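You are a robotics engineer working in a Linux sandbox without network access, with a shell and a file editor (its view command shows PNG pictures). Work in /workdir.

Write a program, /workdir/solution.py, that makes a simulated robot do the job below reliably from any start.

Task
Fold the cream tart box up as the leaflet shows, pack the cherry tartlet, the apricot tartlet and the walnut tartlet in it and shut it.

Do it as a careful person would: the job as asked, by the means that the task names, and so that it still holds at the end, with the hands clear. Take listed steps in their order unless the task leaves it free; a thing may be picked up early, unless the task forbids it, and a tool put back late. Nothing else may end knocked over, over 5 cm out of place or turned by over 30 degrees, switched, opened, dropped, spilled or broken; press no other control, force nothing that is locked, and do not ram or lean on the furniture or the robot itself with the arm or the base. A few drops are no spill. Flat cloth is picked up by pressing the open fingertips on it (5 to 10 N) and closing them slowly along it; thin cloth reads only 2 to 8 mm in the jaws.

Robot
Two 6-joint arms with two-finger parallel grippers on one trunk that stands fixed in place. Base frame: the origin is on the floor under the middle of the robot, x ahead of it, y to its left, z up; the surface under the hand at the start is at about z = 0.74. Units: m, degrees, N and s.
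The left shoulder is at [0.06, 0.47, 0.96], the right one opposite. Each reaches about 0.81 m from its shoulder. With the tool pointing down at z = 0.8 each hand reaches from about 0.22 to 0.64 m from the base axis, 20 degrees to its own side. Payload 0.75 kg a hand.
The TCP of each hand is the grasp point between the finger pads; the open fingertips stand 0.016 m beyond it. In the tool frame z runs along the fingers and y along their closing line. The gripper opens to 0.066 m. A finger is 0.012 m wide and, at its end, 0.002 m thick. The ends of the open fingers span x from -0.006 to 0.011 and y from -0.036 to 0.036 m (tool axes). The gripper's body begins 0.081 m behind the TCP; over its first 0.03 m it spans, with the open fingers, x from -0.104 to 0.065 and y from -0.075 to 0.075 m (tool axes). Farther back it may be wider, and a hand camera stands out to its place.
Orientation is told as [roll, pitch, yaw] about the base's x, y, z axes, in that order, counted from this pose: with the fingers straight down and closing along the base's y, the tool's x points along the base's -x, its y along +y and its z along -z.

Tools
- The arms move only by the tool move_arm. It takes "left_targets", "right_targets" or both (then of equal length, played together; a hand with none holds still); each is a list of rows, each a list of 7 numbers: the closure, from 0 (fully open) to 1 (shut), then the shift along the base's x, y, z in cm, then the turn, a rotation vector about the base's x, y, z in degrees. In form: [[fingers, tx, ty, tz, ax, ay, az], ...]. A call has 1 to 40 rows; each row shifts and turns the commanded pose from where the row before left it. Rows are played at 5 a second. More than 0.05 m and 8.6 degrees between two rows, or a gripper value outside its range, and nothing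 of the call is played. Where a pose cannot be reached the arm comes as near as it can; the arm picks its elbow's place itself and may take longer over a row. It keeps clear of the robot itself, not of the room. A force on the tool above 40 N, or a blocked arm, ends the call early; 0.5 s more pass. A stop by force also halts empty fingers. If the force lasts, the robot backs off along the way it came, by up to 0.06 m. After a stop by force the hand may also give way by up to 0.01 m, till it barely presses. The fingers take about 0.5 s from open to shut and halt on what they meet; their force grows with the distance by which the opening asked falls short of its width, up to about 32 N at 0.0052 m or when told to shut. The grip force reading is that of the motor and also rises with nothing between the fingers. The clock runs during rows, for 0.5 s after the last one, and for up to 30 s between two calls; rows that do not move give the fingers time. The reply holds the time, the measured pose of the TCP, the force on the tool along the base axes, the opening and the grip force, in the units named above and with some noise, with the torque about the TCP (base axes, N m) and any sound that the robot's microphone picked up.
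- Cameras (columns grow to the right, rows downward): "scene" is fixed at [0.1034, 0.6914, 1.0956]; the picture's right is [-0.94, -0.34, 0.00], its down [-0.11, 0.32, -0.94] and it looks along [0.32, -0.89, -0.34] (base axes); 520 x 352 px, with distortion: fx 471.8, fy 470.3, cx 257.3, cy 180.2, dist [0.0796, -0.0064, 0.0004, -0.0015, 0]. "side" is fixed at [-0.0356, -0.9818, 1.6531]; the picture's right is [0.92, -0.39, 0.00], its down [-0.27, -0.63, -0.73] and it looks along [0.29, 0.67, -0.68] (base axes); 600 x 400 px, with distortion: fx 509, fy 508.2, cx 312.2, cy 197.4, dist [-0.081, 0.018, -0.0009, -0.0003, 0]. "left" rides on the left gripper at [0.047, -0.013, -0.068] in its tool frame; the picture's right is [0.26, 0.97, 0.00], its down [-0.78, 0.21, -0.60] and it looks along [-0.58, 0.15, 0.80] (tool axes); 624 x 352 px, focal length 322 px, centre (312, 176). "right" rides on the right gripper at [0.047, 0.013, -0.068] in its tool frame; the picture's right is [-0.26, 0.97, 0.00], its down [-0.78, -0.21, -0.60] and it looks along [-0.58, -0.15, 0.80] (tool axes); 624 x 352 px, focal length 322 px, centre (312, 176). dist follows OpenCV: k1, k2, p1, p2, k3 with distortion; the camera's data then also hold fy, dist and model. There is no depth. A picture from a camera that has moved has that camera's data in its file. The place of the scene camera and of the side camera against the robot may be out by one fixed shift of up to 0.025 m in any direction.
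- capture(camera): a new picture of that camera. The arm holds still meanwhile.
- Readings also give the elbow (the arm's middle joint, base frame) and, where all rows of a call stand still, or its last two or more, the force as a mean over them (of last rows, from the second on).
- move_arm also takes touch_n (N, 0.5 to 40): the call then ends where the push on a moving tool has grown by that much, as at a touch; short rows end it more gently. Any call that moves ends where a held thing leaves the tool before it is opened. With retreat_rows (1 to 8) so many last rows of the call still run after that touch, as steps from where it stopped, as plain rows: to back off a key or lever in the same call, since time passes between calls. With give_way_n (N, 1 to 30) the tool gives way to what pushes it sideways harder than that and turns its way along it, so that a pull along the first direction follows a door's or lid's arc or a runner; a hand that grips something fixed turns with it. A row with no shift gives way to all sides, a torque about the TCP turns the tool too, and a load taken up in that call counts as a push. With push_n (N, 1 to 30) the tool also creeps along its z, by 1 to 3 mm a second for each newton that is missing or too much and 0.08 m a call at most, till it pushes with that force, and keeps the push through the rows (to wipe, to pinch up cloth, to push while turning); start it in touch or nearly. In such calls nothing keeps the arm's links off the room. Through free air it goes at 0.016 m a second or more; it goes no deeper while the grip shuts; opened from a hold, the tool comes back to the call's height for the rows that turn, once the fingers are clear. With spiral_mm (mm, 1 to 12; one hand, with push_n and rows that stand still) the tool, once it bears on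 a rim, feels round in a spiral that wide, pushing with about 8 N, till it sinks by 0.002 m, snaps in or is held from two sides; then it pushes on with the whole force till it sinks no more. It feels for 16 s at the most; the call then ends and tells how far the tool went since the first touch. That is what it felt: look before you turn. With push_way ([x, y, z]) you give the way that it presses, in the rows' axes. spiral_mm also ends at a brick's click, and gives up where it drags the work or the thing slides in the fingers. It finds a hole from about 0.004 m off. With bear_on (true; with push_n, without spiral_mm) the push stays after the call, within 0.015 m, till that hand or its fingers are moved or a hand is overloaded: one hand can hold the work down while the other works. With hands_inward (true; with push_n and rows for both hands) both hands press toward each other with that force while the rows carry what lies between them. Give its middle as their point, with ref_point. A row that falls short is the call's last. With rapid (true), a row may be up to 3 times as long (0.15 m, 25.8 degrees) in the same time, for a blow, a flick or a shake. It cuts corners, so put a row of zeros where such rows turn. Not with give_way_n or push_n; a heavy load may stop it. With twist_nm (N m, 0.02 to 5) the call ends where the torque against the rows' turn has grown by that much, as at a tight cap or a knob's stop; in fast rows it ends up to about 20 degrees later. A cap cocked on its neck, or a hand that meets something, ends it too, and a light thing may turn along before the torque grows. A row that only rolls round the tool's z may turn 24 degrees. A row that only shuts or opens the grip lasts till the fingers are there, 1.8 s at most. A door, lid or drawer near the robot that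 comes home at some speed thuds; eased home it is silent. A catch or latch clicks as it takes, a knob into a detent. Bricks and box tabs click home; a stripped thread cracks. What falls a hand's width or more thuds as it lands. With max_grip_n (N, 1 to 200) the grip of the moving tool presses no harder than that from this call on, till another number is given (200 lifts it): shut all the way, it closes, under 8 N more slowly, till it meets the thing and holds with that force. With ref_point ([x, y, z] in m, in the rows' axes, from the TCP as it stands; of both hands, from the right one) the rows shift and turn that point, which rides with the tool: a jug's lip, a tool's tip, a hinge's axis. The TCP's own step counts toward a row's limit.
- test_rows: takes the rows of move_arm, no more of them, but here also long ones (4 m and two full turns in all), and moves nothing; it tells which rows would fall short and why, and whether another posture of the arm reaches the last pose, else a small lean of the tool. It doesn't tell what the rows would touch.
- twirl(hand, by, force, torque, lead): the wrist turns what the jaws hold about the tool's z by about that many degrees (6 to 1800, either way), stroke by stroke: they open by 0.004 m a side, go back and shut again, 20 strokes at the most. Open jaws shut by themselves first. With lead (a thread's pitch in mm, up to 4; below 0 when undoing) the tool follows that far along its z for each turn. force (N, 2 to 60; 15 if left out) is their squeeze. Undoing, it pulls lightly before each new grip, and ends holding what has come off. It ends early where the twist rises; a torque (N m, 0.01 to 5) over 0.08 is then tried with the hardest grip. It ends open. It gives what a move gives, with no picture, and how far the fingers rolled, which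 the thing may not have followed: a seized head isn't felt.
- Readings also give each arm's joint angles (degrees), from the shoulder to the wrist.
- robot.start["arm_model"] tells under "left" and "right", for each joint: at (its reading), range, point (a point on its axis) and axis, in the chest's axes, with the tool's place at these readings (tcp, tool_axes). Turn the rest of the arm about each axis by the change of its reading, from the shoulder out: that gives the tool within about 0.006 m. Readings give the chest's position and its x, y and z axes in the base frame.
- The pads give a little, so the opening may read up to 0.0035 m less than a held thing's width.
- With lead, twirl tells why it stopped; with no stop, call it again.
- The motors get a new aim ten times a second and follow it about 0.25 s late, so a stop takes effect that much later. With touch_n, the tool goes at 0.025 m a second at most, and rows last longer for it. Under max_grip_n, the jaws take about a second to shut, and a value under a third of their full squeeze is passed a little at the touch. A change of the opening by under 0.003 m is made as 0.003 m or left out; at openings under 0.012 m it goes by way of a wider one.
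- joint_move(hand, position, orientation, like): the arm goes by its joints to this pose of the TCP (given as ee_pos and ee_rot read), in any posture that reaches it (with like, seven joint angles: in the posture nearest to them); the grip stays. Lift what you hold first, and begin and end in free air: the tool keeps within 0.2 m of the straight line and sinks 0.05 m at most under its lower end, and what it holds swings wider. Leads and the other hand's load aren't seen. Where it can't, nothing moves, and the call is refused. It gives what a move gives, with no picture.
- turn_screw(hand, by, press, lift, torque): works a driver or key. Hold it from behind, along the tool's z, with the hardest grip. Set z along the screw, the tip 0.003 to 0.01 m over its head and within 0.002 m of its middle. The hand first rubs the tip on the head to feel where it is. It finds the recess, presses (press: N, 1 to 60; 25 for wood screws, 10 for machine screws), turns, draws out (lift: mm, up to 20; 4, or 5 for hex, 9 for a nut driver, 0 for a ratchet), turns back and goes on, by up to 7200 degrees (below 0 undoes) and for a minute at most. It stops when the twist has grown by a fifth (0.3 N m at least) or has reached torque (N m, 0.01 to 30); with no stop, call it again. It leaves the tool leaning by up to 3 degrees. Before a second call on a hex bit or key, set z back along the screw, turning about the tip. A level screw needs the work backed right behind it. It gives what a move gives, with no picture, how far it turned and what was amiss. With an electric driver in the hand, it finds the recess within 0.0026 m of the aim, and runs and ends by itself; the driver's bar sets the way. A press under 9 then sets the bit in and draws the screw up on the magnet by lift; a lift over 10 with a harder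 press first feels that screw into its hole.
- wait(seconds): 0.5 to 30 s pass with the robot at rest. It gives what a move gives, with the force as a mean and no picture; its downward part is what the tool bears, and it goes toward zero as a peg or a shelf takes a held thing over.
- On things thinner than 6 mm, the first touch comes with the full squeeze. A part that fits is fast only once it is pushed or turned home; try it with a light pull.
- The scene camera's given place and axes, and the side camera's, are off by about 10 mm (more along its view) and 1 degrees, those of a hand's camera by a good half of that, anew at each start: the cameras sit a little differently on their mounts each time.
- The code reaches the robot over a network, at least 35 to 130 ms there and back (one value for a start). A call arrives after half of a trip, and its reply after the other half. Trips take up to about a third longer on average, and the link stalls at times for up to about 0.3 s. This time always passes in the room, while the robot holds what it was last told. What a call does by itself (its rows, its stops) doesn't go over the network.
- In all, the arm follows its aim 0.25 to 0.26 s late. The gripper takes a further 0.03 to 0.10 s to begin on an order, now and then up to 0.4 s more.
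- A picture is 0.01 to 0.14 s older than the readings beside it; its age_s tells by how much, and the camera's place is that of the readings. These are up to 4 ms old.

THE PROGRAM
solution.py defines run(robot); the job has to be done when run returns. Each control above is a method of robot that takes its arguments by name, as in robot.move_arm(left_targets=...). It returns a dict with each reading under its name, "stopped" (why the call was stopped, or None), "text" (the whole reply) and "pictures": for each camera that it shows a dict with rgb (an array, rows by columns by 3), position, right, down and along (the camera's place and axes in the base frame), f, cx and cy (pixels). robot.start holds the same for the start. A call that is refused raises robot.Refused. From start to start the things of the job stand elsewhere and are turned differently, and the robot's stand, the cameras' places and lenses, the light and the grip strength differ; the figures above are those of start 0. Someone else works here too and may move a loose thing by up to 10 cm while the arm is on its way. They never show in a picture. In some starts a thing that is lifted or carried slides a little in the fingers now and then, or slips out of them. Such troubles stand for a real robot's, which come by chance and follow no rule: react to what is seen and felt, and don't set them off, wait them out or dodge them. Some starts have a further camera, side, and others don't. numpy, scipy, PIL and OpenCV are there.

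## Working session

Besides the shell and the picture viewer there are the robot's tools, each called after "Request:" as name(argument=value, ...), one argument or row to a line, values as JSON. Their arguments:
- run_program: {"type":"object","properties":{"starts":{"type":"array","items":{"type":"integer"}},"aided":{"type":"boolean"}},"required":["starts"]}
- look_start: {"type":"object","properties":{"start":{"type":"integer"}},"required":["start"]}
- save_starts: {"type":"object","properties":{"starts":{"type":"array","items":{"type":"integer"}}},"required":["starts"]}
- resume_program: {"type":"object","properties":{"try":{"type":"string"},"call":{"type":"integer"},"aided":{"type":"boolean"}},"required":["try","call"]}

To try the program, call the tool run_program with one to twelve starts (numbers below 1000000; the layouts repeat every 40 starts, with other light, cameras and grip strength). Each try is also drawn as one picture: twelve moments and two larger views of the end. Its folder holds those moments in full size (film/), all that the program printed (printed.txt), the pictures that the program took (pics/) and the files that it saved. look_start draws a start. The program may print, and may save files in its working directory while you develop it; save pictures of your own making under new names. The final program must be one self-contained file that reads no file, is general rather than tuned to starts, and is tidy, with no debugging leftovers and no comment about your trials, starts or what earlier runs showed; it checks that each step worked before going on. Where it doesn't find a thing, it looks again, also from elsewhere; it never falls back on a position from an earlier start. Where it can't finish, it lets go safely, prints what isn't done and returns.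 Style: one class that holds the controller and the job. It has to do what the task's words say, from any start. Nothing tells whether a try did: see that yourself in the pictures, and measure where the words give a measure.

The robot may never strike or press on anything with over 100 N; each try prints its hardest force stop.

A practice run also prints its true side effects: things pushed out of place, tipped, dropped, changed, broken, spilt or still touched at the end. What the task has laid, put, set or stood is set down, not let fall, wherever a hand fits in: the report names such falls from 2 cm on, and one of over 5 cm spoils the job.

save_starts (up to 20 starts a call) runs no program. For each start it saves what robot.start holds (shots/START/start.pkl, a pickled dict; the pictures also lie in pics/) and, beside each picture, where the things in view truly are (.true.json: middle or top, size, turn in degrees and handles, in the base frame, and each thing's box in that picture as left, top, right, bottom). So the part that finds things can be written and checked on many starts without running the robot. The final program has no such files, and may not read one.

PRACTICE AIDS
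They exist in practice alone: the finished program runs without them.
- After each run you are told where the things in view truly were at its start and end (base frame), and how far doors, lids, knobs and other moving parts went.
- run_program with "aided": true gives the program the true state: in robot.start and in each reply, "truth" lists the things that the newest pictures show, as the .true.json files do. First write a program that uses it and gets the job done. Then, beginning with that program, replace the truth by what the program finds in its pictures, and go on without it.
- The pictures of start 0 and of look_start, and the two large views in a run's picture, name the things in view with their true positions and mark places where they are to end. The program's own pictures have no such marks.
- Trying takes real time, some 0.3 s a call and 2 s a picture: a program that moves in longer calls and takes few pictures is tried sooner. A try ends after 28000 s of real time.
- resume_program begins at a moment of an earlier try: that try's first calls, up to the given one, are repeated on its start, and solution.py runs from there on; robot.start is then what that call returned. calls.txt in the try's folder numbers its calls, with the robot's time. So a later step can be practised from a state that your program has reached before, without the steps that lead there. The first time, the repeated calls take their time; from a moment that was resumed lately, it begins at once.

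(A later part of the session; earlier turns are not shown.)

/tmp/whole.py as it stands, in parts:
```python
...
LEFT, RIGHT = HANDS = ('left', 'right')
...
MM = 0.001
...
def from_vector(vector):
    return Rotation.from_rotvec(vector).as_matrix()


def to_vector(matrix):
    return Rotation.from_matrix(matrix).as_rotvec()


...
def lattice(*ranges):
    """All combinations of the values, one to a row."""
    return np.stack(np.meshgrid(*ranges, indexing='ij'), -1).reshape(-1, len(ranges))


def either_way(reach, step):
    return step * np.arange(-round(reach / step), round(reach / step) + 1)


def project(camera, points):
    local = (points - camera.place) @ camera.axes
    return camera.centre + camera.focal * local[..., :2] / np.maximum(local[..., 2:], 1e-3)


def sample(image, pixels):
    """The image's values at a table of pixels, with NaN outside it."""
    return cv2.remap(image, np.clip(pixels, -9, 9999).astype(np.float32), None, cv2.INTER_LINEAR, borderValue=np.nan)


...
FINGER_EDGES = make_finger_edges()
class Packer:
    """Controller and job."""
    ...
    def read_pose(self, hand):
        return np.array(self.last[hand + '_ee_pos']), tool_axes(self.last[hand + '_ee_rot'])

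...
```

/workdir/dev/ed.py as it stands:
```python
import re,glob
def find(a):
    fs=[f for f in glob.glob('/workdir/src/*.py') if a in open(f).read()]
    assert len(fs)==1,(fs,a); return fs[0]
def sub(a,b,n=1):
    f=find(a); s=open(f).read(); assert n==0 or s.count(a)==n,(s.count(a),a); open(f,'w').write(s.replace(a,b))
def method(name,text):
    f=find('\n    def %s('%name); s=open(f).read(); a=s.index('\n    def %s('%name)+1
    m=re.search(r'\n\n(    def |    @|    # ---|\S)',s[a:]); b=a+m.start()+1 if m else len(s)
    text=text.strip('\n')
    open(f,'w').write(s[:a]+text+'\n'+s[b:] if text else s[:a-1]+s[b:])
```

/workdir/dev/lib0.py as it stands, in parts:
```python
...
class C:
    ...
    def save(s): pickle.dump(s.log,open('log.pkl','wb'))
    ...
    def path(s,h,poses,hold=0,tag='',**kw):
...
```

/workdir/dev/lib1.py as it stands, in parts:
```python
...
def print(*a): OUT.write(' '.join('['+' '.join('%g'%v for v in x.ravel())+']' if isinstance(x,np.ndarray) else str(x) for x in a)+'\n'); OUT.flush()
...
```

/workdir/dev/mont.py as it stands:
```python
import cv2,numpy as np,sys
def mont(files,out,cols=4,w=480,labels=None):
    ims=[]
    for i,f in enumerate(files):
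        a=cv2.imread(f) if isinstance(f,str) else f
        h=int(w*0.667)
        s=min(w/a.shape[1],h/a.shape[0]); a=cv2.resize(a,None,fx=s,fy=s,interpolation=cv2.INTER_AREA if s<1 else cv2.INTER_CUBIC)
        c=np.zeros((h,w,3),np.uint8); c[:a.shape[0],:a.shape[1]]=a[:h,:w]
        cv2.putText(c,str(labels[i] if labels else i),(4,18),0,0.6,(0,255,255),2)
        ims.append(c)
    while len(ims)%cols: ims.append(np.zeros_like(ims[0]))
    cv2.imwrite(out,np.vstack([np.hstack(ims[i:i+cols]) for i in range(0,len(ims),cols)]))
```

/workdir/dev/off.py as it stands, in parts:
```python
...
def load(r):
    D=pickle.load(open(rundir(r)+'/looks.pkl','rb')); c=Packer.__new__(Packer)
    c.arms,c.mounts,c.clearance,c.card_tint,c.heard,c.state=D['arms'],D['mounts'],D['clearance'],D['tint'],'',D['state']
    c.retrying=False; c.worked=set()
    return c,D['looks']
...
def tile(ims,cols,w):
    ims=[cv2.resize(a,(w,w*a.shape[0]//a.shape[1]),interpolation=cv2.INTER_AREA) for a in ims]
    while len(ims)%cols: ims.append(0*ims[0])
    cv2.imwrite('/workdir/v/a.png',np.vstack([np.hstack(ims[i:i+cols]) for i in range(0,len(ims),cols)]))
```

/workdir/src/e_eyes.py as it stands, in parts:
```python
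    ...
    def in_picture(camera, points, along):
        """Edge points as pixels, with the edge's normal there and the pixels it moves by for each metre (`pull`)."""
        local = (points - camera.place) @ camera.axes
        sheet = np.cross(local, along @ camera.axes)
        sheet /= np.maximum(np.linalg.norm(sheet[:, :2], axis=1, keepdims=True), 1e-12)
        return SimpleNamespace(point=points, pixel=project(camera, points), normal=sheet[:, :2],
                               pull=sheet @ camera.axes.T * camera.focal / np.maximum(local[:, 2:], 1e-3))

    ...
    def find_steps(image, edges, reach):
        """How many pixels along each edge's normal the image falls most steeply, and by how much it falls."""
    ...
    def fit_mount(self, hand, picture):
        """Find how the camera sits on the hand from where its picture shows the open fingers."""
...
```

```bash
cd /workdir; cat dev/off.py; ls data/*/looks.pkl | sed 's/data\///; s/\/looks.pkl//; s/_start/\//' | tr '\n' ' '; cat > dev/mf.py <<'E'
exec(open('/workdir/dev/off.py').read())
from PIL import Image
c,K=load(sys.argv[1]); hand=sys.argv[2]; m0=c.mounts[hand]; ims=[]
for k in [k for k in K if k['h']==hand][:int(sys.argv[3])]:
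    c.last=k['last']; p=k['last']['pictures'][hand]; c.fit_mount(hand,p); m=c.mounts[hand]
    print(k['n'],(m.place*1e3).round(1),np.degrees(to_vector(m.axes@m0.axes.T)).round(2))
    if len(ims)<2:
        im=cv2.resize(np.uint8(255*(p['rgb']/255)**0.6),None,fx=2,fy=2)
        for mm,col in((m0,(255,0,0)),(m,(0,255,0))):
            for q in project(mm,FINGER_EDGES.point): cv2.circle(im,tuple(int(v) for v in (2*q+0.5).round()),1,col,-1)
        ims.append(im)
Image.fromarray(np.vstack(ims)).save('/tmp/mf.png')
E
python3 dev/mf.py 107/250 right 24
```

```text
import pickle,types,numpy as np,glob,json,time,sys
src=''.join(open(f).read() for f in sorted(glob.glob('/workdir/src/*.py')))
open('/tmp/whole.py','w').write(src); exec(compile(src,'/tmp/whole.py','exec'))
np.set_printoptions(suppress=True,linewidth=200,precision=3)
def packer(n=8):
    st=pickle.load(open(f'/workdir/shots/{n}/start.pkl','rb'))
    return Packer(types.SimpleNamespace(start=st,capture=lambda camera:st))
def draw(c,view,rgb,state,k=2):
    im=cv2.resize((255*(rgb[...,::-1]/255.)**0.8).astype(np.uint8),None,fx=k,fy=k,interpolation=cv2.INTER_CUBIC)
    m=cv2.resize(np.isnan(view.cream).astype(np.uint8),None,fx=k,fy=k,interpolation=cv2.INTER_NEAREST)>0; im[m]=im[m]*0.7+(50,0,0)
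    e=c.outline(view,state,np.ones(15,bool))
    if e.count:
        o,f=c.find_steps(view.cream,e,np.maximum(0.0015*e.scale,2))
        for p,n,ok in zip(e.pixel,e.normal,f>0.12):
            a=(p+0.5)*k-0.5; cv2.line(im,tuple(int(v) for v in a*16),tuple(int(v) for v in (a+2*k*n)*16),(0,200,0) if ok else (0,0,255),1,cv2.LINE_AA,4)
    return im
sys.path.insert(0,'/workdir/dev')
from mont import mont
SH=['fw','wt','iw','bw','lid','fl','fs','ffe','fbe','fwg','ns','nfe','nbe','nwg']
def rundir(r): return (glob.glob(f'/workdir/runs/{r.replace("/","_start")}')+glob.glob(f'/workdir/data/{r.replace("/","_start")}'))[0]
def load(r):
    D=pickle.load(open(rundir(r)+'/looks.pkl','rb')); c=Packer.__new__(Packer)
    c.arms,c.mounts,c.clearance,c.card_tint,c.heard,c.state=D['arms'],D['mounts'],D['clearance'],D['tint'],'',D['state']
    c.retrying=False; c.worked=set()
    return c,D['looks']
def replay(c,k,fit=True):
    c.last=k['last']; c.robot=types.SimpleNamespace(capture=lambda camera:k['last']); c.state,c.doubt=k['state'].copy(),k['doubt'].copy()
    if fit: return c.look(k['h'],k['reach'])
    c.view=c.photograph(k['h']); c.view.fit=types.SimpleNamespace(state=k['post']); c.view.state=k['post']; c.state=k['post'].copy()
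def tile(ims,cols,w):
    ims=[cv2.resize(a,(w,w*a.shape[0]//a.shape[1]),interpolation=cv2.INTER_AREA) for a in ims]
    while len(ims)%cols: ims.append(0*ims[0])
    cv2.imwrite('/workdir/v/a.png',np.vstack([np.hstack(ims[i:i+cols]) for i in range(0,len(ims),cols)]))
071/14 071/26 071/3 072/12 072/15 072/2 072/20 072/22 072/27 072/30 072/31 072/39 072/4 073/11 073/14 074/2 076/14 076/2 076/24 076/3 076/31 076/4 079/2 079/20 079/31 080/45 080/47 080/49 080/50 080/53 080/56 081/40 081/41 081/52 081/57 081/58 081/59 081/62 081/63 087/33 087/35 087/36 090/105 090/119 090/143 092/204 093/204 095/214 095/254 097/109 097/115 097/119 097/254 098/109 098/115 098/119 098/254 101/230 101/231 101/244 107/250 3 [ 41.8   9.8 -54.1] [0. 0. 0.]
5 [ 43.8  14.4 -60.7] [-0.01 -0.17  1.34]
7 [ 44.   13.6 -60.9] [-0.33 -0.07  0.89]
9 [ 43.8  14.4 -60.7] [-0.01 -0.16  1.34]
19 [ 43.8  14.4 -60.7] [-0.01 -0.21  1.34]
25 [ 44.4  13.3 -60.9] [-0.33 -0.09  0.56]
27 [ 43.8  14.3 -60.8] [-0.06 -0.17  1.29]
44 [ 44.3  13.4 -60.9] [-0.3  -0.08  0.6 ]
47 [ 43.8  14.4 -60.8] [-0.01 -0.18  1.33]
53 [ 43.9  12.9 -61.4] [-0.58  0.25  0.51]
55 [ 43.8  14.3 -60.8] [-0.05 -0.17  1.3 ]
75 [ 44.1  14.3 -61.5] [-0.1  -0.17  1.29]
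84 [ 43.9  14.4 -60.9] [-0.05 -0.2   1.33]
86 [ 43.9  14.4 -60.9] [-0.07 -0.23  1.32]
105 [ 41.9  10.1 -54.1] [ 0.2  -0.06  0.12]
112 [ 44.   14.5 -61.3] [-0.02 -0.16  1.34]
115 [ 42.2  10.2 -54.7] [ 0.16 -0.14  0.13]
124 [ 43.9  14.3 -61. ] [-0.06 -0.13  1.29]
134 [ 43.9  14.3 -61.1] [-0.09 -0.14  1.29]
142 [ 43.8  14.4 -60.8] [-0.02 -0.18  1.33]
151 [ 44.   14.2 -61.2] [-0.15 -0.17  1.23]
158 [ 44.   14.1 -61.4] [-0.21 -0.1   1.23]
166 [ 43.9  14.4 -61.3] [-0.03 -0.06  1.29]
175 [ 43.9  14.4 -61.2] [-0.06 -0.12  1.3 ]
```

View /tmp/mf.png

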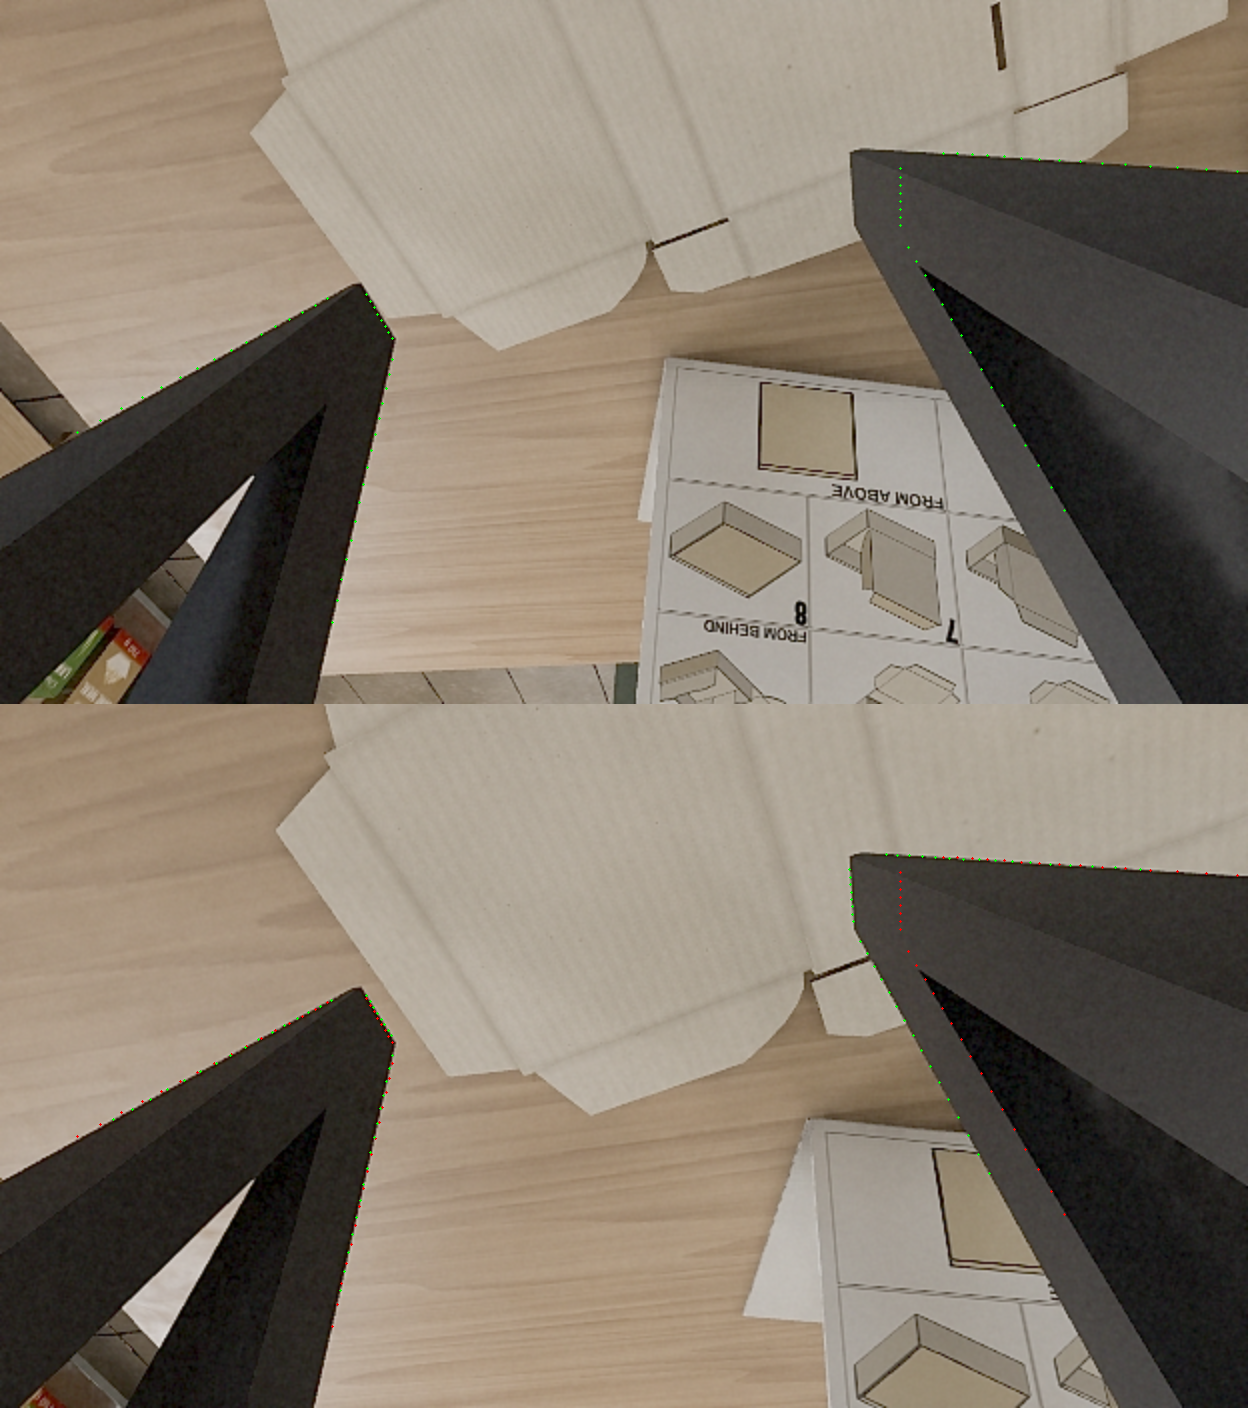

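```bash
cd /workdir; cat > /tmp/g.py <<'E'
exec(open('/workdir/dev/off.py').read())
for r in '071/14 072/12 080/45 101/230 107/250'.split():
    c,K=load(r)
    for hand in HANDS:
        k=[k for k in K if k['h']==hand][0]; c.last=k['last']; p=k['last']['pictures'][hand]; tcp,axes=c.read_pose(hand)
        print(r,hand,(axes.T@(p['position']-tcp)*1e3).round(1),(axes.T@np.array(p['along'])).round(3),p['f'],p['cx'],p['cy'],(c.mounts[hand].place*1e3).round(1))
E
python3 /tmp/g.py; ls -d runs/*/pics | sed 's/runs\///; s/\/pics//; s/_start/\//' | tr '\n' ' '; ls shots | tr '\n' ' '; cat runs/106_start250/pics/004_right.json
```

```text
071/14 left [ 47.7 -14.9 -67. ] [-0.577  0.152  0.803] 322.3 312.0 176.0 [ 54.9 -14.4 -79.6]
071/14 right [ 47.3  12.  -67.8] [-0.576 -0.152  0.803] 322.3 312.0 176.0 [ 48.2  10.9 -69. ]
072/12 left [ 48.4 -15.3 -68. ] [-0.576  0.152  0.803] 322.3 312.0 176.0 [ 51.7 -14.7 -69.6]
072/12 right [ 48.2  12.5 -67.2] [-0.577 -0.153  0.803] 322.3 312.0 176.0 [ 44.4   6.8 -71.9]
080/45 left [ 48.1 -15.2 -68.3] [-0.576  0.151  0.804] 322.3 312.0 176.0 [ 48.8  -9.1 -75.4]
080/45 right [ 47.3  12.  -67.9] [-0.575 -0.15   0.804] 322.3 312.0 176.0 [ 47.8   8.2 -65. ]
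101/230 left [ 48.3 -14.9 -68.1] [-0.576  0.153  0.803] 322.3 312.0 176.0 [ 45.7 -12.5 -70.8]
101/230 right [ 44.1  11.7 -64.2] [-0.577 -0.152  0.802] 322.3 312.0 176.0 [ 60.4   6.6 -66. ]
107/250 left [ 48.3 -15.3 -67.7] [-0.576  0.153  0.803] 322.3 312.0 176.0 [ 48.6  -8.  -69. ]
107/250 right [ 47.6  12.  -68. ] [-0.576 -0.152  0.803] 322.3 312.0 176.0 [ 41.8   9.8 -54.1]
094/210 094/211 094/212 094/213 094/214 094/215 094/216 094/217 094/218 094/219 095/214 095/254 096/254 097/109 097/115 097/119 097/254 098/109 098/115 098/119 098/254 099/220 099/221 099/222 099/223 099/224 099/225 099/226 099/227 099/228 099/229 100/230 100/231 100/232 100/233 100/234 100/235 100/236 100/237 100/238 100/239 100/244 100/294 101/230 101/231 101/244 102/244 103/244 104/244 105/230 105/240 105/241 105/242 105/243 105/245 105/246 105/247 105/248 105/249 105/284 106/250 106/251 106/252 106/253 106/255 106/256 106/257 106/258 106/259 106/260 107/250 0 1 10 11 12 13 14 15 16 17 18 19 2 20 21 22 23 24 25 26 27 28 29 3 30 31 32 33 34 35 36 37 38 39 4 5 6 7 8 9 {"position": [0.2268, -0.1385, 1.1649], "right": [0.2502, 0.9678, -0.0283], "down": [0.8269, -0.1984, 0.5262], "along": [0.5036, -0.1551, -0.8499], "f": 322.3, "cx": 312.0, "cy": 176.0, "age_s": 0.046}
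```

```bash
cd /workdir; cat > dev/mt.py <<'E'
exec(open('/workdir/dev/off.py').read())
import os
from multiprocessing import Pool
cv2.setNumThreads(1)
if not os.path.exists('/tmp/mset.pkl'):
    S={}; nom={}
    for f in sorted(glob.glob('/workdir/data/*/looks.pkl')):
        s=int(f.split('start')[1].split('/')[0]); K=pickle.load(open(f,'rb'))['looks']
        for h in HANDS:
            ks=[k for k in K if k['h']==h and k['last'][h+'_finger_gap']>0.065]
            if len(ks)>5 and K[0]['n']==3:
                S[s,h]=[k['last']['pictures'][h]['rgb'] for k in ks[:6]]
                if s==250: nom[h]=ks[0]['last']
    for d in sorted(glob.glob('/workdir/runs/*/pics')):
        s=int(d.split('start')[1].split('/')[0])
        for h in HANDS:
            fs=sorted(glob.glob(d+'/*_%s.png'%h))[1:7]
            if (s,h) not in S and len(fs)==6 and int(os.path.basename(fs[0])[:3])<30: S[s,h]=[cv2.imread(f)[...,::-1].copy() for f in fs]
    pickle.dump((S,nom),open('/tmp/mset.pkl','wb'))
S,nom=pickle.load(open('/tmp/mset.pkl','rb'))
c=Packer.__new__(Packer); c.mounts={}
def one(key):
    s,h=key; c.last=nom[h]; out=[]
    for rgb in S[key]:
        c.mounts={}; c.fit_mount(h,dict(nom[h]['pictures'][h],rgb=rgb)); m=c.mounts[h]
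        if not out: a0=m.axes
        out.append(np.r_[m.place*1e3,np.degrees(to_vector(m.axes@a0.T)),getattr(m,'score',0)])
    return np.array(out)
t0=time.time()
with Pool(2) as p: R=dict(zip(S,p.map(one,list(S))))
pickle.dump(R,open('/tmp/mres_%s.pkl'%sys.argv[1],'wb'))
D=np.array([np.linalg.norm(r[:,:3]-np.median(r[:,:3],0),axis=1) for r in R.values()])
print(len(R),'%.2f s each'%((time.time()-t0)*2/D.size),'>0.5',(D>0.5).sum(0),'>1',(D>1).sum(0),'>2',(D>2).sum(0),'>4',(D>4).sum(0))
for (k,r),d in zip(R.items(),D):
    if d.max()>float(sys.argv[2]): print(k,d.round(1),r[:,6].round(0))
E
python3 dev/mt.py old 2
```

```text
159 0.15 s each >0.5 [ 7 11 10 40 49 78] >1 [ 6 11  6 23 21 63] >2 [ 6 10  6 20 15 53] >4 [ 4  8  4 19 12 47]
(14, 'left') [ 0.1  0.1  0.3 15.3  1.2 14.7] [0. 0. 0. 0. 0. 0.]
(11, 'left') [ 0.1  0.1  0.3  0.7 12.2 15.6] [0. 0. 0. 0. 0. 0.]
(31, 'right') [0.1 0.  0.1 0.1 0.2 7.8] [0. 0. 0. 0. 0. 0.]
(4, 'right') [0.  0.1 0.2 0.1 0.1 7.7] [0. 0. 0. 0. 0. 0.]
(2, 'left') [0.1 0.1 0.1 0.1 0.2 7.3] [0. 0. 0. 0. 0. 0.]
(20, 'left') [ 0.1  0.1  0.1  0.1  0.4 14.8] [0. 0. 0. 0. 0. 0.]
(45, 'left') [0.2 0.2 0.2 0.5 0.8 7.1] [0. 0. 0. 0. 0. 0.]
(47, 'left') [ 0.3  0.2  0.2 15.8  2.1  0.3] [0. 0. 0. 0. 0. 0.]
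(49, 'left') [0.3 0.1 0.2 0.7 0.7 7.5] [0. 0. 0. 0. 0. 0.]
(49, 'right') [0.3 0.3 0.3 0.2 0.4 3.1] [0. 0. 0. 0. 0. 0.]
(50, 'right') [0.1 0.1 4.7 0.  0.1 9.7] [0. 0. 0. 0. 0. 0.]
(53, 'left') [ 0.1  0.   0.   0.6  0.6 15.1] [0. 0. 0. 0. 0. 0.]
(56, 'left') [ 0.1  0.2  0.1  0.3 11.2 12.3] [0. 0. 0. 0. 0. 0.]
(40, 'left') [ 0.1  0.1  0.2 13.   0.3  1.4] [0. 0. 0. 0. 0. 0.]
(41, 'left') [0.1 0.  0.  0.1 0.4 8.7] [0. 0. 0. 0. 0. 0.]
(52, 'left') [ 0.2  0.1  0.1  0.6  0.5 10.4] [0. 0. 0. 0. 0. 0.]
(58, 'left') [0.3 0.1 0.1 0.7 0.6 7.6] [0. 0. 0. 0. 0. 0.]
(59, 'left') [ 0.1  0.1  0.3  0.6 14.8  1. ] [0. 0. 0. 0. 0. 0.]
(62, 'left') [6.1 6.1 6.1 6.2 6.4 9.6] [0. 0. 0. 0. 0. 0.]
(33, 'right') [0.1 0.1 0.2 0.1 0.3 3.3] [0. 0. 0. 0. 0. 0.]
(35, 'left') [7.  7.1 6.9 7.6 7.5 7. ] [0. 0. 0. 0. 0. 0.]
(35, 'right') [0.2 0.1 0.1 0.2 0.5 4. ] [0. 0. 0. 0. 0. 0.]
(105, 'left') [0.1 0.1 0.1 0.5 0.4 7.2] [0. 0. 0. 0. 0. 0.]
(119, 'left') [0.1 0.2 0.1 0.  0.2 6.4] [0. 0. 0. 0. 0. 0.]
(143, 'left') [ 0.1  0.1  0.1 12.3  0.3  6.7] [0. 0. 0. 0. 0. 0.]
(204, 'left') [ 0.1  0.1  0.1  0.2  0.4 18.5] [0. 0. 0. 0. 0. 0.]
(244, 'right') [0.2 0.2 0.1 0.1 0.2 3.7] [0. 0. 0. 0. 0. 0.]
(250, 'left') [0.3 8.7 0.4 0.3 0.5 8.8] [0. 0. 0. 0. 0. 0.]
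(250, 'right') [7.8 7.9 0.3 1.  1.  0.6] [0. 0. 0. 0. 0. 0.]
(210, 'left') [0.3 4.4 0.3 0.6 0.6 0.9] [0. 0. 0. 0. 0. 0.]
(211, 'left') [ 0.2  2.   0.4 13.6 11.   1.1] [0. 0. 0. 0. 0. 0.]
(212, 'left') [ 0.1  0.1  0.1 11.8  0.7  0.9] [0. 0. 0. 0. 0. 0.]
(215, 'left') [ 0.1  0.1  0.2 13.8  1.   8.3] [0. 0. 0. 0. 0. 0.]
(216, 'left') [ 2.7  2.8  2.8 10.7 10.   5. ] [0. 0. 0. 0. 0. 0.]
(216, 'right') [0.1 0.1 0.3 0.1 0.3 7.5] [0. 0. 0. 0. 0. 0.]
(218, 'left') [0.2 0.1 0.1 0.9 0.5 6.9] [0. 0. 0. 0. 0. 0.]
(220, 'left') [0.2 0.1 0.1 0.2 0.4 7.1] [0. 0. 0. 0. 0. 0.]
(221, 'left') [ 2.8  2.6  2.7 10.   9.7  4.3] [0. 0. 0. 0. 0. 0.]
(224, 'left') [ 0.2 20.7  0.2  0.3  0.2 12.8] [0. 0. 0. 0. 0. 0.]
(224, 'right') [0.  0.1 0.5 0.  0.1 6.5] [0. 0. 0. 0. 0. 0.]
(225, 'left') [ 0.1  0.1  0.2 12.8  0.8  9.6] [0. 0. 0. 0. 0. 0.]
(228, 'left') [ 0.1  0.2  0.1  1.9  0.7 15.9] [0. 0. 0. 0. 0. 0.]
(229, 'left') [0.2 0.1 0.1 0.5 1.4 7.9] [0. 0. 0. 0. 0. 0.]
(231, 'left') [0.1 0.3 0.1 3.3 2.1 0.1] [0. 0. 0. 0. 0. 0.]
(233, 'left') [6.1 6.2 6.2 6.2 6.2 9. ] [0. 0. 0. 0. 0. 0.]
(234, 'left') [0.  0.1 0.1 0.3 0.5 5.4] [0. 0. 0. 0. 0. 0.]
(237, 'left') [0.2 0.2 0.1 0.5 0.5 8.9] [0. 0. 0. 0. 0. 0.]
(294, 'left') [ 0.   0.   0.2  0.5 12.2 15.2] [0. 0. 0. 0. 0. 0.]
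(230, 'left') [ 0.2  0.   0.  14.8  1.9  9.5] [0. 0. 0. 0. 0. 0.]
(240, 'left') [ 0.   0.1  0.2 13.7  0.9  2.7] [0. 0. 0. 0. 0. 0.]
(241, 'left') [ 0.2  0.1  0.1  0.4  0.6 10.1] [0. 0. 0. 0. 0. 0.]
(242, 'left') [0.1 0.1 0.  0.2 0.3 7.3] [0. 0. 0. 0. 0. 0.]
(245, 'left') [0.2 0.2 0.2 0.5 0.6 8.8] [0. 0. 0. 0. 0. 0.]
(247, 'left') [ 0.3  0.3  0.2 14.3 14.2  2.2] [0. 0. 0. 0. 0. 0.]
(249, 'left') [0.1 0.1 0.1 0.4 0.5 7.1] [0. 0. 0. 0. 0. 0.]
(284, 'left') [0.2 0.1 0.  0.1 0.3 7. ] [0. 0. 0. 0. 0. 0.]
(284, 'right') [0.2 0.1 0.2 0.2 0.3 8.7] [0. 0. 0. 0. 0. 0.]
(251, 'left') [ 0.8 38.   0.8  0.2  2.1  0. ] [0. 0. 0. 0. 0. 0.]
(252, 'left') [0.2 0.2 0.2 0.6 0.8 5.8] [0. 0. 0. 0. 0. 0.]
(253, 'left') [ 0.1  0.2  0.2 12.4 12.   0.8] [0. 0. 0. 0. 0. 0.]
(255, 'left') [0.1 0.3 0.1 0.6 0.6 6.9] [0. 0. 0. 0. 0. 0.]
(256, 'left') [ 0.1  0.1  0.2 15.8  0.6  0.8] [0. 0. 0. 0. 0. 0.]
(258, 'left') [ 0.1  0.1  0.1 13.1  1.  10.2] [0. 0. 0. 0. 0. 0.]
(260, 'left') [ 0.2  0.1  0.1  0.4  0.8 14.3] [0. 0. 0. 0. 0. 0.]
```

```bash
cd /workdir; cp -r src old/s106 2>/dev/null; cat > /tmp/e.py <<'E'
from ed import *
method('fit_mount','''
    def snap_to_fingers(self, given, dark, shift):
        """The camera's mount, shifted and then trimmed onto the fingers' outline, and how much of that it meets."""
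        mount = SimpleNamespace(place=given.place + shift, axes=given.axes, focal=given.focal, centre=given.centre)
        error, prior = np.r_[shift, 0, 0, 0], np.diag([140.0] * 3 + [100.0] * 3) ** 2
        for reach in (8, 6, 5, 4, 3, 2, 2, 1.5, 1.5, 1.5):
            edges = self.in_picture(mount, FINGER_EDGES.point, FINGER_EDGES.along)
            offset, fall = self.find_steps(dark, edges, np.full(len(edges.point), reach))
            slopes = -np.c_[edges.pull, np.cross(edges.point - mount.place, edges.pull)]
            weighted = slopes.T * np.clip((fall - 0.7) / 1.5, 0, 1) ** 2 / np.hypot(1, offset / (0.2 * reach))
            change = np.linalg.solve(weighted @ slopes + prior, weighted @ offset - prior @ error)
            error += change
            mount.place, mount.axes = mount.place + change[:3], from_vector(change[3:]) @ mount.axes
        mount.score = np.clip(fall, 0, 4).sum()
        return mount

    def fit_mount(self, hand, picture):
        """Find how the camera sits on the hand from where its picture shows the open fingers, dark and grey."""
        tcp, axes = self.read_pose(hand)
        turned = axes.T @ np.column_stack([picture['right'], picture['down'], picture['along']])
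        given = SimpleNamespace(place=axes.T @ (picture['position'] - tcp), axes=from_vector(to_vector(turned)),
                                focal=picture['f'], centre=np.array([picture['cx'], picture['cy']]))
        dark = -np.sqrt(np.maximum(picture['rgb'] @ np.float32([1.5, 0, -0.5]), 25))
        smooth = cv2.GaussianBlur(dark, (0, 0), 1.2)
        across = 5 * self.in_picture(given, FINGER_EDGES.point, FINGER_EDGES.along).normal
        shifts = lattice(*[either_way(0.0225, 0.0015)] * 3) * (1, 1, 1.5) @ given.axes.T
        pixels = project(given, FINGER_EDGES.point - shifts[:, None])
        scores = np.nansum(np.clip(sample(smooth, pixels - across) - sample(smooth, pixels + across), -1, 4), 1)
        fits = []
        for _ in range(8):
            shift = shifts[scores.argmax()]
            scores[np.linalg.norm(shifts - shift, axis=1) < 0.003] = -np.inf
            fits.append(self.snap_to_fingers(given, dark, shift))
        mount = max(fits, key=lambda fit: fit.score)
        fingers = np.zeros(dark.shape, np.uint8)
        for sign in (-1, 1):
            corners = [(x, sign * (33 + y), 16 - up) for up in (0, 62)
                       for x in (-0.4 - 0.4 * up, 9.1 + 0.25 * up) for y in (0.08 * up, 3 + 0.45 * up)]
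            cv2.fillConvexPoly(fingers, cv2.convexHull(np.int32(project(mount, np.array(corners) * MM))), 1)
        mount.fingers = cv2.dilate(fingers, np.ones((7, 7), np.uint8))
        self.mounts[hand] = mount
''')
E
PYTHONPATH=dev python3 /tmp/e.py; python3 dev/mt.py new 1.5
```

```text
159 0.19 s each >0.5 [ 4  8 10 36 41 60] >1 [ 3  7  4 34 21 35] >2 [ 3  6  4 33 19 24] >4 [ 2  5  3 33 18 16]
(26, 'left') [ 0.   0.1  0.  15.8 15.6  0.5] [313. 263. 319. 283. 281. 227.]
(11, 'left') [ 0.2  0.1  0.3 15.  15.   0. ] [300. 212. 303. 283. 276. 217.]
(24, 'right') [0.1 0.1 0.2 0.  0.1 1.6] [318. 313. 258. 313. 316. 186.]
(31, 'right') [0.1 0.  0.1 0.1 0.2 7.7] [313. 310. 228. 311. 304. 191.]
(4, 'right') [0.1 0.1 0.2 0.  0.2 7.7] [271. 313. 243. 300. 316. 179.]
(20, 'left') [ 0.   0.1  0.2 14.   0.4  1.5] [274. 304. 314. 281. 283. 168.]
(31, 'left') [ 0.3  0.1  0.3 14.2 14.1  1. ] [291. 224. 309. 281. 285. 212.]
(47, 'left') [ 0.1  0.   0.1 15.6  0.5  0.5] [317. 298. 315. 283. 288. 244.]
(49, 'right') [0.2 0.2 0.2 0.2 0.3 3.1] [283. 306. 245. 306. 310. 161.]
(50, 'right') [0.1 0.1 4.7 0.1 0.1 9.8] [310. 310. 173. 284. 299. 180.]
(53, 'left') [ 0.   0.   0.1 14.6  0.6  0.5] [279. 282. 309. 266. 279. 191.]
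(56, 'left') [ 0.1  0.1  0.2 14.2 13.8  0.2] [270. 262. 300. 270. 266. 154.]
(40, 'left') [ 0.1  0.1  0.1 15.1  0.2  0.8] [317. 319. 320. 285. 282. 230.]
(41, 'left') [ 0.   0.   0.   0.1 13.3  0.3] [310. 312. 319. 280. 285. 210.]
(52, 'left') [0.1 0.1 0.1 0.4 0.2 9.2] [278. 280. 316. 286. 306. 184.]
(58, 'left') [ 0.2  0.1  0.1 13.7  0.4  7.6] [258. 280. 312. 258. 286. 103.]
(59, 'left') [ 0.4  0.4  0.5 14.9 14.3  0.7] [288. 294. 315. 278. 280. 200.]
(62, 'left') [ 0.2  0.3  0.2 14.6 14.7  1.2] [318. 310. 316. 283. 282. 183.]
(63, 'left') [ 0.   0.   0.  14.9  0.3  0.7] [317. 315. 316. 281. 282. 217.]
(33, 'right') [0.1 0.1 0.2 0.1 0.2 3.3] [300. 316. 236. 314. 316. 186.]
(35, 'left') [6.9 7.  6.8 7.5 7.4 6.9] [295. 269. 310. 283. 284. 284.]
(35, 'right') [0.1 0.1 0.1 0.1 0.3 4.1] [311. 309. 262. 310. 283. 163.]
(143, 'left') [ 0.   0.   0.1 14.6  0.3  1.7] [306. 300. 318. 285. 280. 192.]
(244, 'right') [ 0.1  0.1  0.1  0.1  0.1 11.7] [262. 319. 240. 303. 318. 191.]
(250, 'left') [ 0.1  0.7  0.1 13.2 12.9  0.5] [219. 161. 247. 281. 285. 173.]
(210, 'left') [0.4 4.5 0.3 0.4 0.4 0.6] [255. 186. 282. 309. 304. 233.]
(210, 'right') [0.1 0.1 0.7 0.1 0.  4.8] [313. 320. 204. 293. 291. 179.]
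(211, 'left') [ 0.7  2.   0.8 13.3 12.7  2.2] [271. 195. 292. 284. 283. 172.]
(212, 'left') [ 0.   0.   0.1 14.3  0.6  1. ] [300. 293. 314. 284. 270. 216.]
(215, 'left') [ 0.   0.1  0.  13.5  0.9  3.8] [319. 244. 320. 284. 279. 110.]
(216, 'left') [7.1 7.2 7.2 8.  7.2 7.4] [299. 295. 308. 282. 273. 190.]
(216, 'right') [0.1 0.1 0.3 0.1 0.3 7.5] [278. 309. 239. 303. 296. 164.]
(221, 'left') [ 3.3  3.2  3.2 11.9 11.6  4.5] [280. 225. 311. 276. 281. 136.]
(224, 'left') [0.1 8.3 0.2 0.1 0.1 0.3] [227. 172. 270. 265. 268. 210.]
(224, 'right') [0.  0.  0.3 0.1 0.1 6.5] [319. 314. 252. 318. 316. 192.]
(225, 'left') [ 0.1  0.1  0.2 14.5  0.6  5. ] [280. 250. 303. 269. 255. 148.]
(228, 'left') [0.2 0.3 0.2 1.7 0.5 0.2] [314. 271. 313. 259. 252. 173.]
(229, 'left') [ 0.1  0.1  0.2 13.5 13.4  1.2] [290. 256. 312. 282. 281. 153.]
(231, 'left') [ 0.2  0.1  0.2 16.9 16.4  0.2] [312. 258. 313. 284. 282. 241.]
(233, 'left') [ 0.1  0.1  0.3  0.5 14.3  1.6] [274. 241. 301. 295. 258. 187.]
(235, 'left') [0.1 0.1 0.1 0.2 0.7 1.7] [298. 275. 316. 313. 309. 221.]
(237, 'left') [ 0.   0.   0.1 13.4  0.5  0.5] [286. 303. 312. 270. 302. 153.]
(294, 'left') [ 0.   0.   0.1 14.5  1.2 14.2] [308. 292. 319. 272. 248. 173.]
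(230, 'left') [ 0.1  0.1  0.1 14.5  1.6  2.8] [302. 299. 315. 281. 262. 124.]
(240, 'left') [ 0.1  0.1  0.1 13.6  0.9  0.9] [306. 320. 319. 284. 302. 185.]
(242, 'left') [0.1 0.1 0.1 0.1 0.2 1.8] [320. 278. 319. 314. 318. 156.]
(246, 'left') [ 0.1  0.   0.  15.8 15.7  0.7] [310. 307. 314. 283. 284. 239.]
(247, 'left') [ 0.1  0.1  0.  14.2 14.2  0.6] [299. 267. 316. 282. 280. 188.]
(248, 'left') [0.1 0.  0.  0.3 0.3 3.6] [298. 312. 314. 307. 306. 206.]
(249, 'left') [ 0.1  0.   0.  14.3  0.3  2.4] [244. 238. 312. 284. 265. 128.]
(284, 'right') [0.1 0.1 0.3 0.2 0.2 3.3] [266. 309. 247. 289. 301. 175.]
(251, 'left') [0.4 7.  0.4 0.4 2.5 0.4] [292. 207. 315. 272. 248. 225.]
(252, 'left') [0.1 0.1 0.1 0.4 0.9 1.8] [253. 252. 310. 248. 254. 167.]
(253, 'left') [0.1 0.  0.  0.2 0.4 5.1] [281. 286. 318. 266. 256. 201.]
(257, 'left') [ 0.   0.1  0.1 15.1  0.3  0.8] [319. 316. 320. 273. 281. 211.]
(258, 'left') [ 0.1  0.   0.1 15.7  0.6  1. ] [289. 296. 299. 260. 231. 131.]
(259, 'left') [ 0.   0.1  0.2 16.9 16.9  0.6] [315. 318. 317. 280. 282. 237.]
```

```bash
cd /workdir; cat > dev/mv.py <<'E'
exec(open('/workdir/dev/off.py').read())
S,nom=pickle.load(open('/tmp/mset.pkl','rb')); c=Packer.__new__(Packer); ims=[]
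for a in sys.argv[1:]:
    s,h,i=a.split(','); h={'l':LEFT,'r':RIGHT}[h]; rgb=S[int(s),h][int(i)]; c.last=nom[h]; c.mounts={}; c.fit_mount(h,dict(nom[h]['pictures'][h],rgb=rgb))
    im=np.uint8(255*(rgb[...,::-1]/255)**0.6).copy()
    for q in project(c.mounts[h],FINGER_EDGES.point): cv2.circle(im,tuple(int(v) for v in q.round()),1,(0,255,0),-1)
    cv2.putText(im,a,(5,15),0,0.5,(0,0,255)); ims.append(im)
tile(ims,3,624)
E
python3 dev/mv.py 26,l,3 250,l,3 250,l,0 224,l,1 251,l,1 50,r,2
```

```text
(no output)
```

View /workdir/v/a.png

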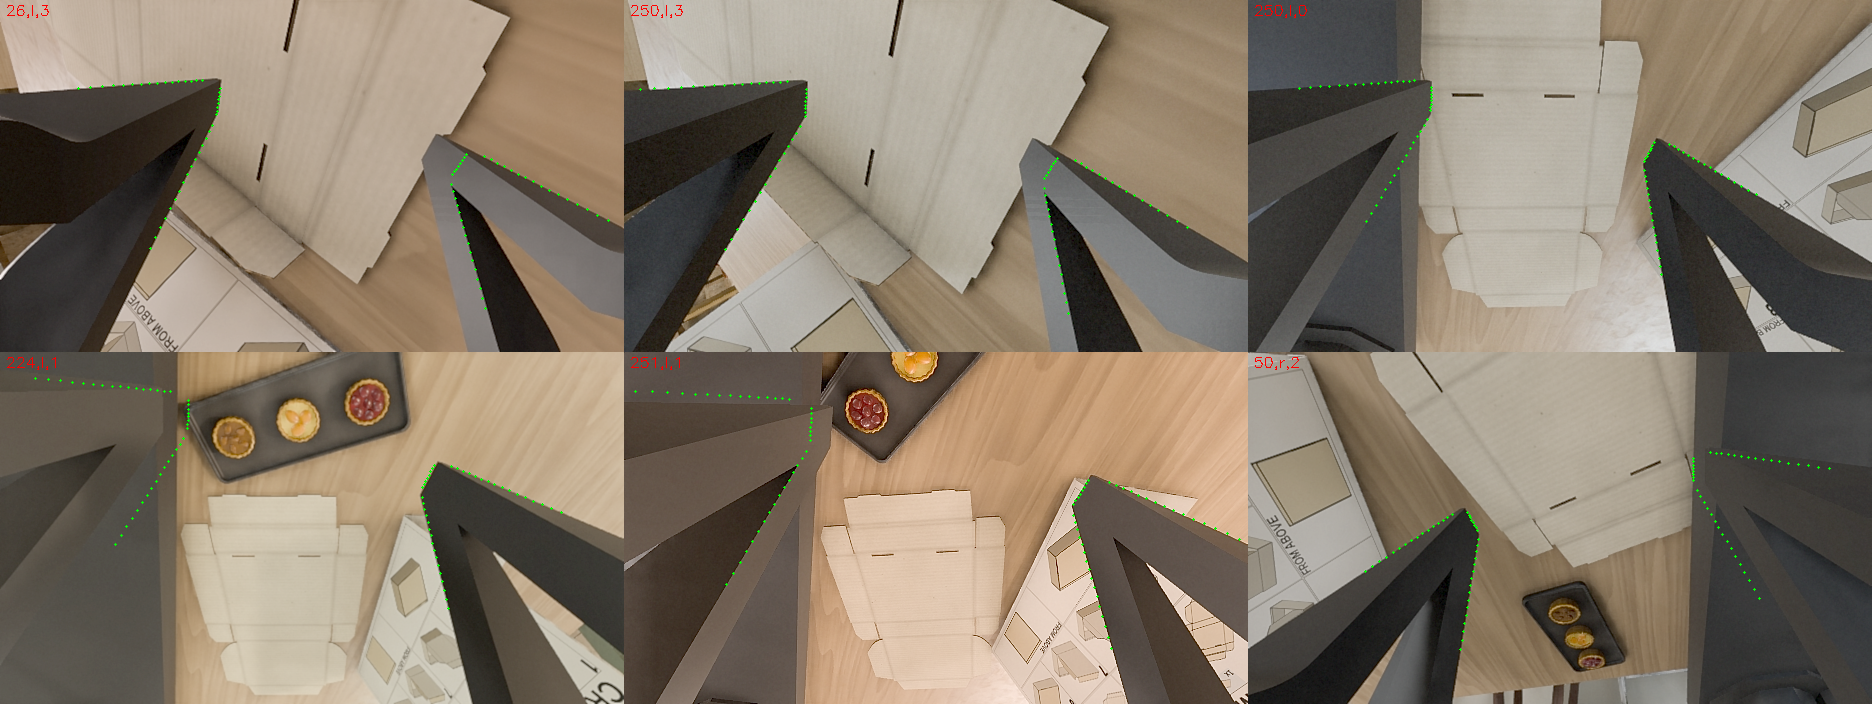

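```bash
cd /workdir; sed -i 's/np.float32(\[1.5, 0, -0.5\])/np.float32([2.5, 0, -1.5])/; s/np.clip(fall, 0, 4).sum()/np.clip(fall \/ 5, 0, 1).mean()/; s/, -1, 4), 1)/, -1, 5), 1)/' src/e_eyes.py; sed -i 's/r\[:,6\].round(0)/r[:,6].round(2)/' dev/mt.py; python3 dev/mt.py new2 3 | cut -c1-110 | head -40
cat > dev/mt2.py <<'E'
exec(open('/workdir/dev/off.py').read())
S,nom=pickle.load(open('/tmp/mset.pkl','rb')); c=Packer.__new__(Packer)
O=pickle.load(open('/tmp/mres_old.pkl','rb')); N=pickle.load(open('/tmp/mres_new2.pkl','rb')); D=[]; sc=[]
for (s,h),L in S.items():
    f=glob.glob(f'/workdir/runs/*_start{s}/pics/000_{h}.png')+glob.glob(f'/workdir/shots/{s}/pics/*{h}.png')
    if not f: continue
    first=cv2.imread(sorted(f)[0])[...,::-1]; c.last=nom[h]; c.mounts={}
    c.fit_mount(h,dict(nom[h]['pictures'][h],rgb=np.maximum(first,L[0]))); m=c.mounts[h]
    d=m.place*1e3-O[s,h][0,:3]; D.append(d); sc.append((m.score,N[s,h][0,6]))
    if np.linalg.norm(d)>0.6 or m.score<0.8: print(s,h,d.round(1),round(m.score,2),N[s,h][:,6].round(2))
D=np.array(D); print(len(D),np.median(D,0),np.percentile(np.abs(D),90,axis=0)); print(np.percentile(sc,[0,5,25,50],axis=0).T)
print({round(pickle.load(open(f,'rb'))[h+'_finger_gap'],4) for f in glob.glob('/workdir/shots/*/start.pkl') for h in HANDS})
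E
python3 dev/mt2.py
```

```text
159 0.18 s each >0.5 [ 1  5  7 30 37 60] >1 [ 0  5  1 26 13 36] >2 [ 0  5  1 25 11 22] >4 [ 0  4  1 25 11 10]
(11, 'left') [ 0.2  0.1  0.3 15.  14.9  0.1] [0.93 0.65 0.95 0.87 0.84 0.69]
(31, 'right') [0.1 0.  0.1 0.1 0.2 7.7] [0.98 0.97 0.7  0.97 0.95 0.58]
(4, 'right') [0.1 0.1 0.2 0.1 0.2 7.7] [0.84 0.97 0.75 0.93 0.98 0.54]
(20, 'left') [ 0.   0.1  0.1 13.9  0.4  1.6] [0.84 0.94 0.98 0.87 0.87 0.49]
(31, 'left') [ 0.3  0.1  0.3 14.1 14.   1. ] [0.88 0.69 0.97 0.88 0.89 0.67]
(45, 'left') [0.1 0.2 0.1 0.2 0.7 7.6] [0.86 0.88 0.95 0.88 0.9  0.49]
(47, 'left') [ 0.1  0.   0.1 15.5  0.6  0.5] [0.98 0.92 0.98 0.88 0.92 0.77]
(49, 'right') [0.1 0.3 0.1 0.2 0.3 3.1] [0.88 0.96 0.75 0.93 0.95 0.49]
(50, 'right') [0.1 0.1 4.7 0.1 0.1 9.7] [0.96 0.97 0.54 0.89 0.92 0.54]
(53, 'left') [ 0.1  0.   0.1 14.6  0.5  0.4] [0.85 0.86 0.96 0.82 0.88 0.6 ]
(56, 'left') [ 0.1  0.1  0.1 14.2 13.9  0.2] [0.83 0.82 0.94 0.84 0.81 0.5 ]
(40, 'left') [ 0.1  0.1  0.1 15.   0.2  1.1] [0.98 0.99 1.   0.88 0.89 0.74]
(58, 'left') [0.2 0.1 0.1 0.6 0.4 7.7] [0.78 0.87 0.97 0.79 0.88 0.32]
(59, 'left') [ 0.5  0.4  0.6 14.9 14.3  0.9] [0.85 0.9  0.96 0.82 0.84 0.62]
(62, 'left') [ 0.3  0.3  0.3 14.6 14.6  1.2] [0.99 0.96 0.98 0.88 0.88 0.58]
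(33, 'right') [0.1 0.1 0.1 0.2 0.2 3.3] [0.94 0.98 0.73 0.98 0.98 0.56]
(35, 'left') [ 0.   0.1  0.  14.4 14.2  0.8] [0.9  0.82 0.96 0.84 0.85 0.86]
(35, 'right') [0.1 0.1 0.1 0.2 0.3 4. ] [0.97 0.94 0.78 0.93 0.84 0.49]
(143, 'left') [ 0.   0.1  0.1 14.6  0.2  0.5] [0.94 0.93 0.99 0.88 0.9  0.62]
(244, 'right') [ 0.2  0.1  0.1  0.1  0.  11.7] [0.82 0.99 0.73 0.93 0.98 0.58]
(250, 'left') [0.3 8.7 0.5 0.1 0.5 0.2] [0.65 0.55 0.76 0.88 0.86 0.55]
(210, 'left') [0.4 4.5 0.3 0.4 0.4 0.6] [0.78 0.58 0.86 0.96 0.94 0.71]
(210, 'right') [0.1 0.1 0.7 0.1 0.  4.8] [0.99 1.   0.61 0.9  0.9  0.54]
(211, 'left') [ 0.8  2.   0.8 13.2 12.6  2.1] [0.83 0.59 0.9  0.88 0.88 0.56]
(212, 'left') [ 0.   0.   0.1 14.3  0.6  0.9] [0.93 0.91 0.98 0.86 0.84 0.66]
(215, 'left') [0.1 0.1 0.1 0.5 0.8 3.5] [1.   0.76 1.   0.88 0.89 0.34]
(216, 'left') [ 0.1  0.2  0.3 15.  14.3  0.3] [0.93 0.92 0.96 0.87 0.84 0.61]
(216, 'right') [0.1 0.2 0.3 0.2 0.3 7.4] [0.87 0.96 0.74 0.93 0.91 0.49]
(221, 'left') [ 0.2  0.1  0.3 14.2 13.8  1. ] [0.85 0.7  0.96 0.83 0.86 0.42]
(224, 'left') [ 0.1 18.7  0.2  0.2  0.2  0.3] [0.67 0.45 0.82 0.83 0.83 0.64]
(224, 'right') [0.1 0.  0.2 0.1 0.2 6.5] [0.99 0.98 0.77 0.99 0.98 0.57]
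(225, 'left') [ 0.1  0.   0.2 14.5  0.6  2.6] [0.77 0.73 0.86 0.75 0.75 0.42]
(229, 'left') [ 0.1  0.1  0.2 13.5 13.4  1. ] [0.9  0.8  0.97 0.86 0.86 0.48]
(231, 'left') [ 0.1  0.2  0.1 16.9  1.2  0.1] [0.96 0.79 0.97 0.85 0.87 0.74]
(233, 'left') [ 0.1  0.1  0.3  0.5 14.3  1.7] [0.84 0.73 0.92 0.91 0.77 0.59]
(237, 'left') [ 0.   0.1  0.1 13.3  0.5  0.4] [0.88 0.93 0.97 0.84 0.92 0.47]
(230, 'left') [0.1 0.1 0.  0.3 1.1 3. ] [0.92 0.92 0.98 0.86 0.82 0.4 ]
(240, 'left') [ 0.   0.1  0.2 13.6  0.9  2.7] [0.95 1.   1.   0.88 0.93 0.6 ]
(247, 'left') [ 0.   0.1  0.1 14.3  0.6  0.6] [0.91 0.81 0.98 0.84 0.87 0.57]
250 right [ 1.8  4.6 -6.6] 1.0 [0.98 0.99 0.63 0.96 0.98 0.61]
243 left [0.2 0.2 0.1] 0.76 [0.75 0.64 0.88 0.88 0.81 0.66]
126 [0.041 0.032 0.052] [0.168 0.287 0.137]
[[0.763 0.895 0.968 0.984]
 [0.647 0.755 0.885 0.942]]
{0.0659, 0.066, 0.0661}
```

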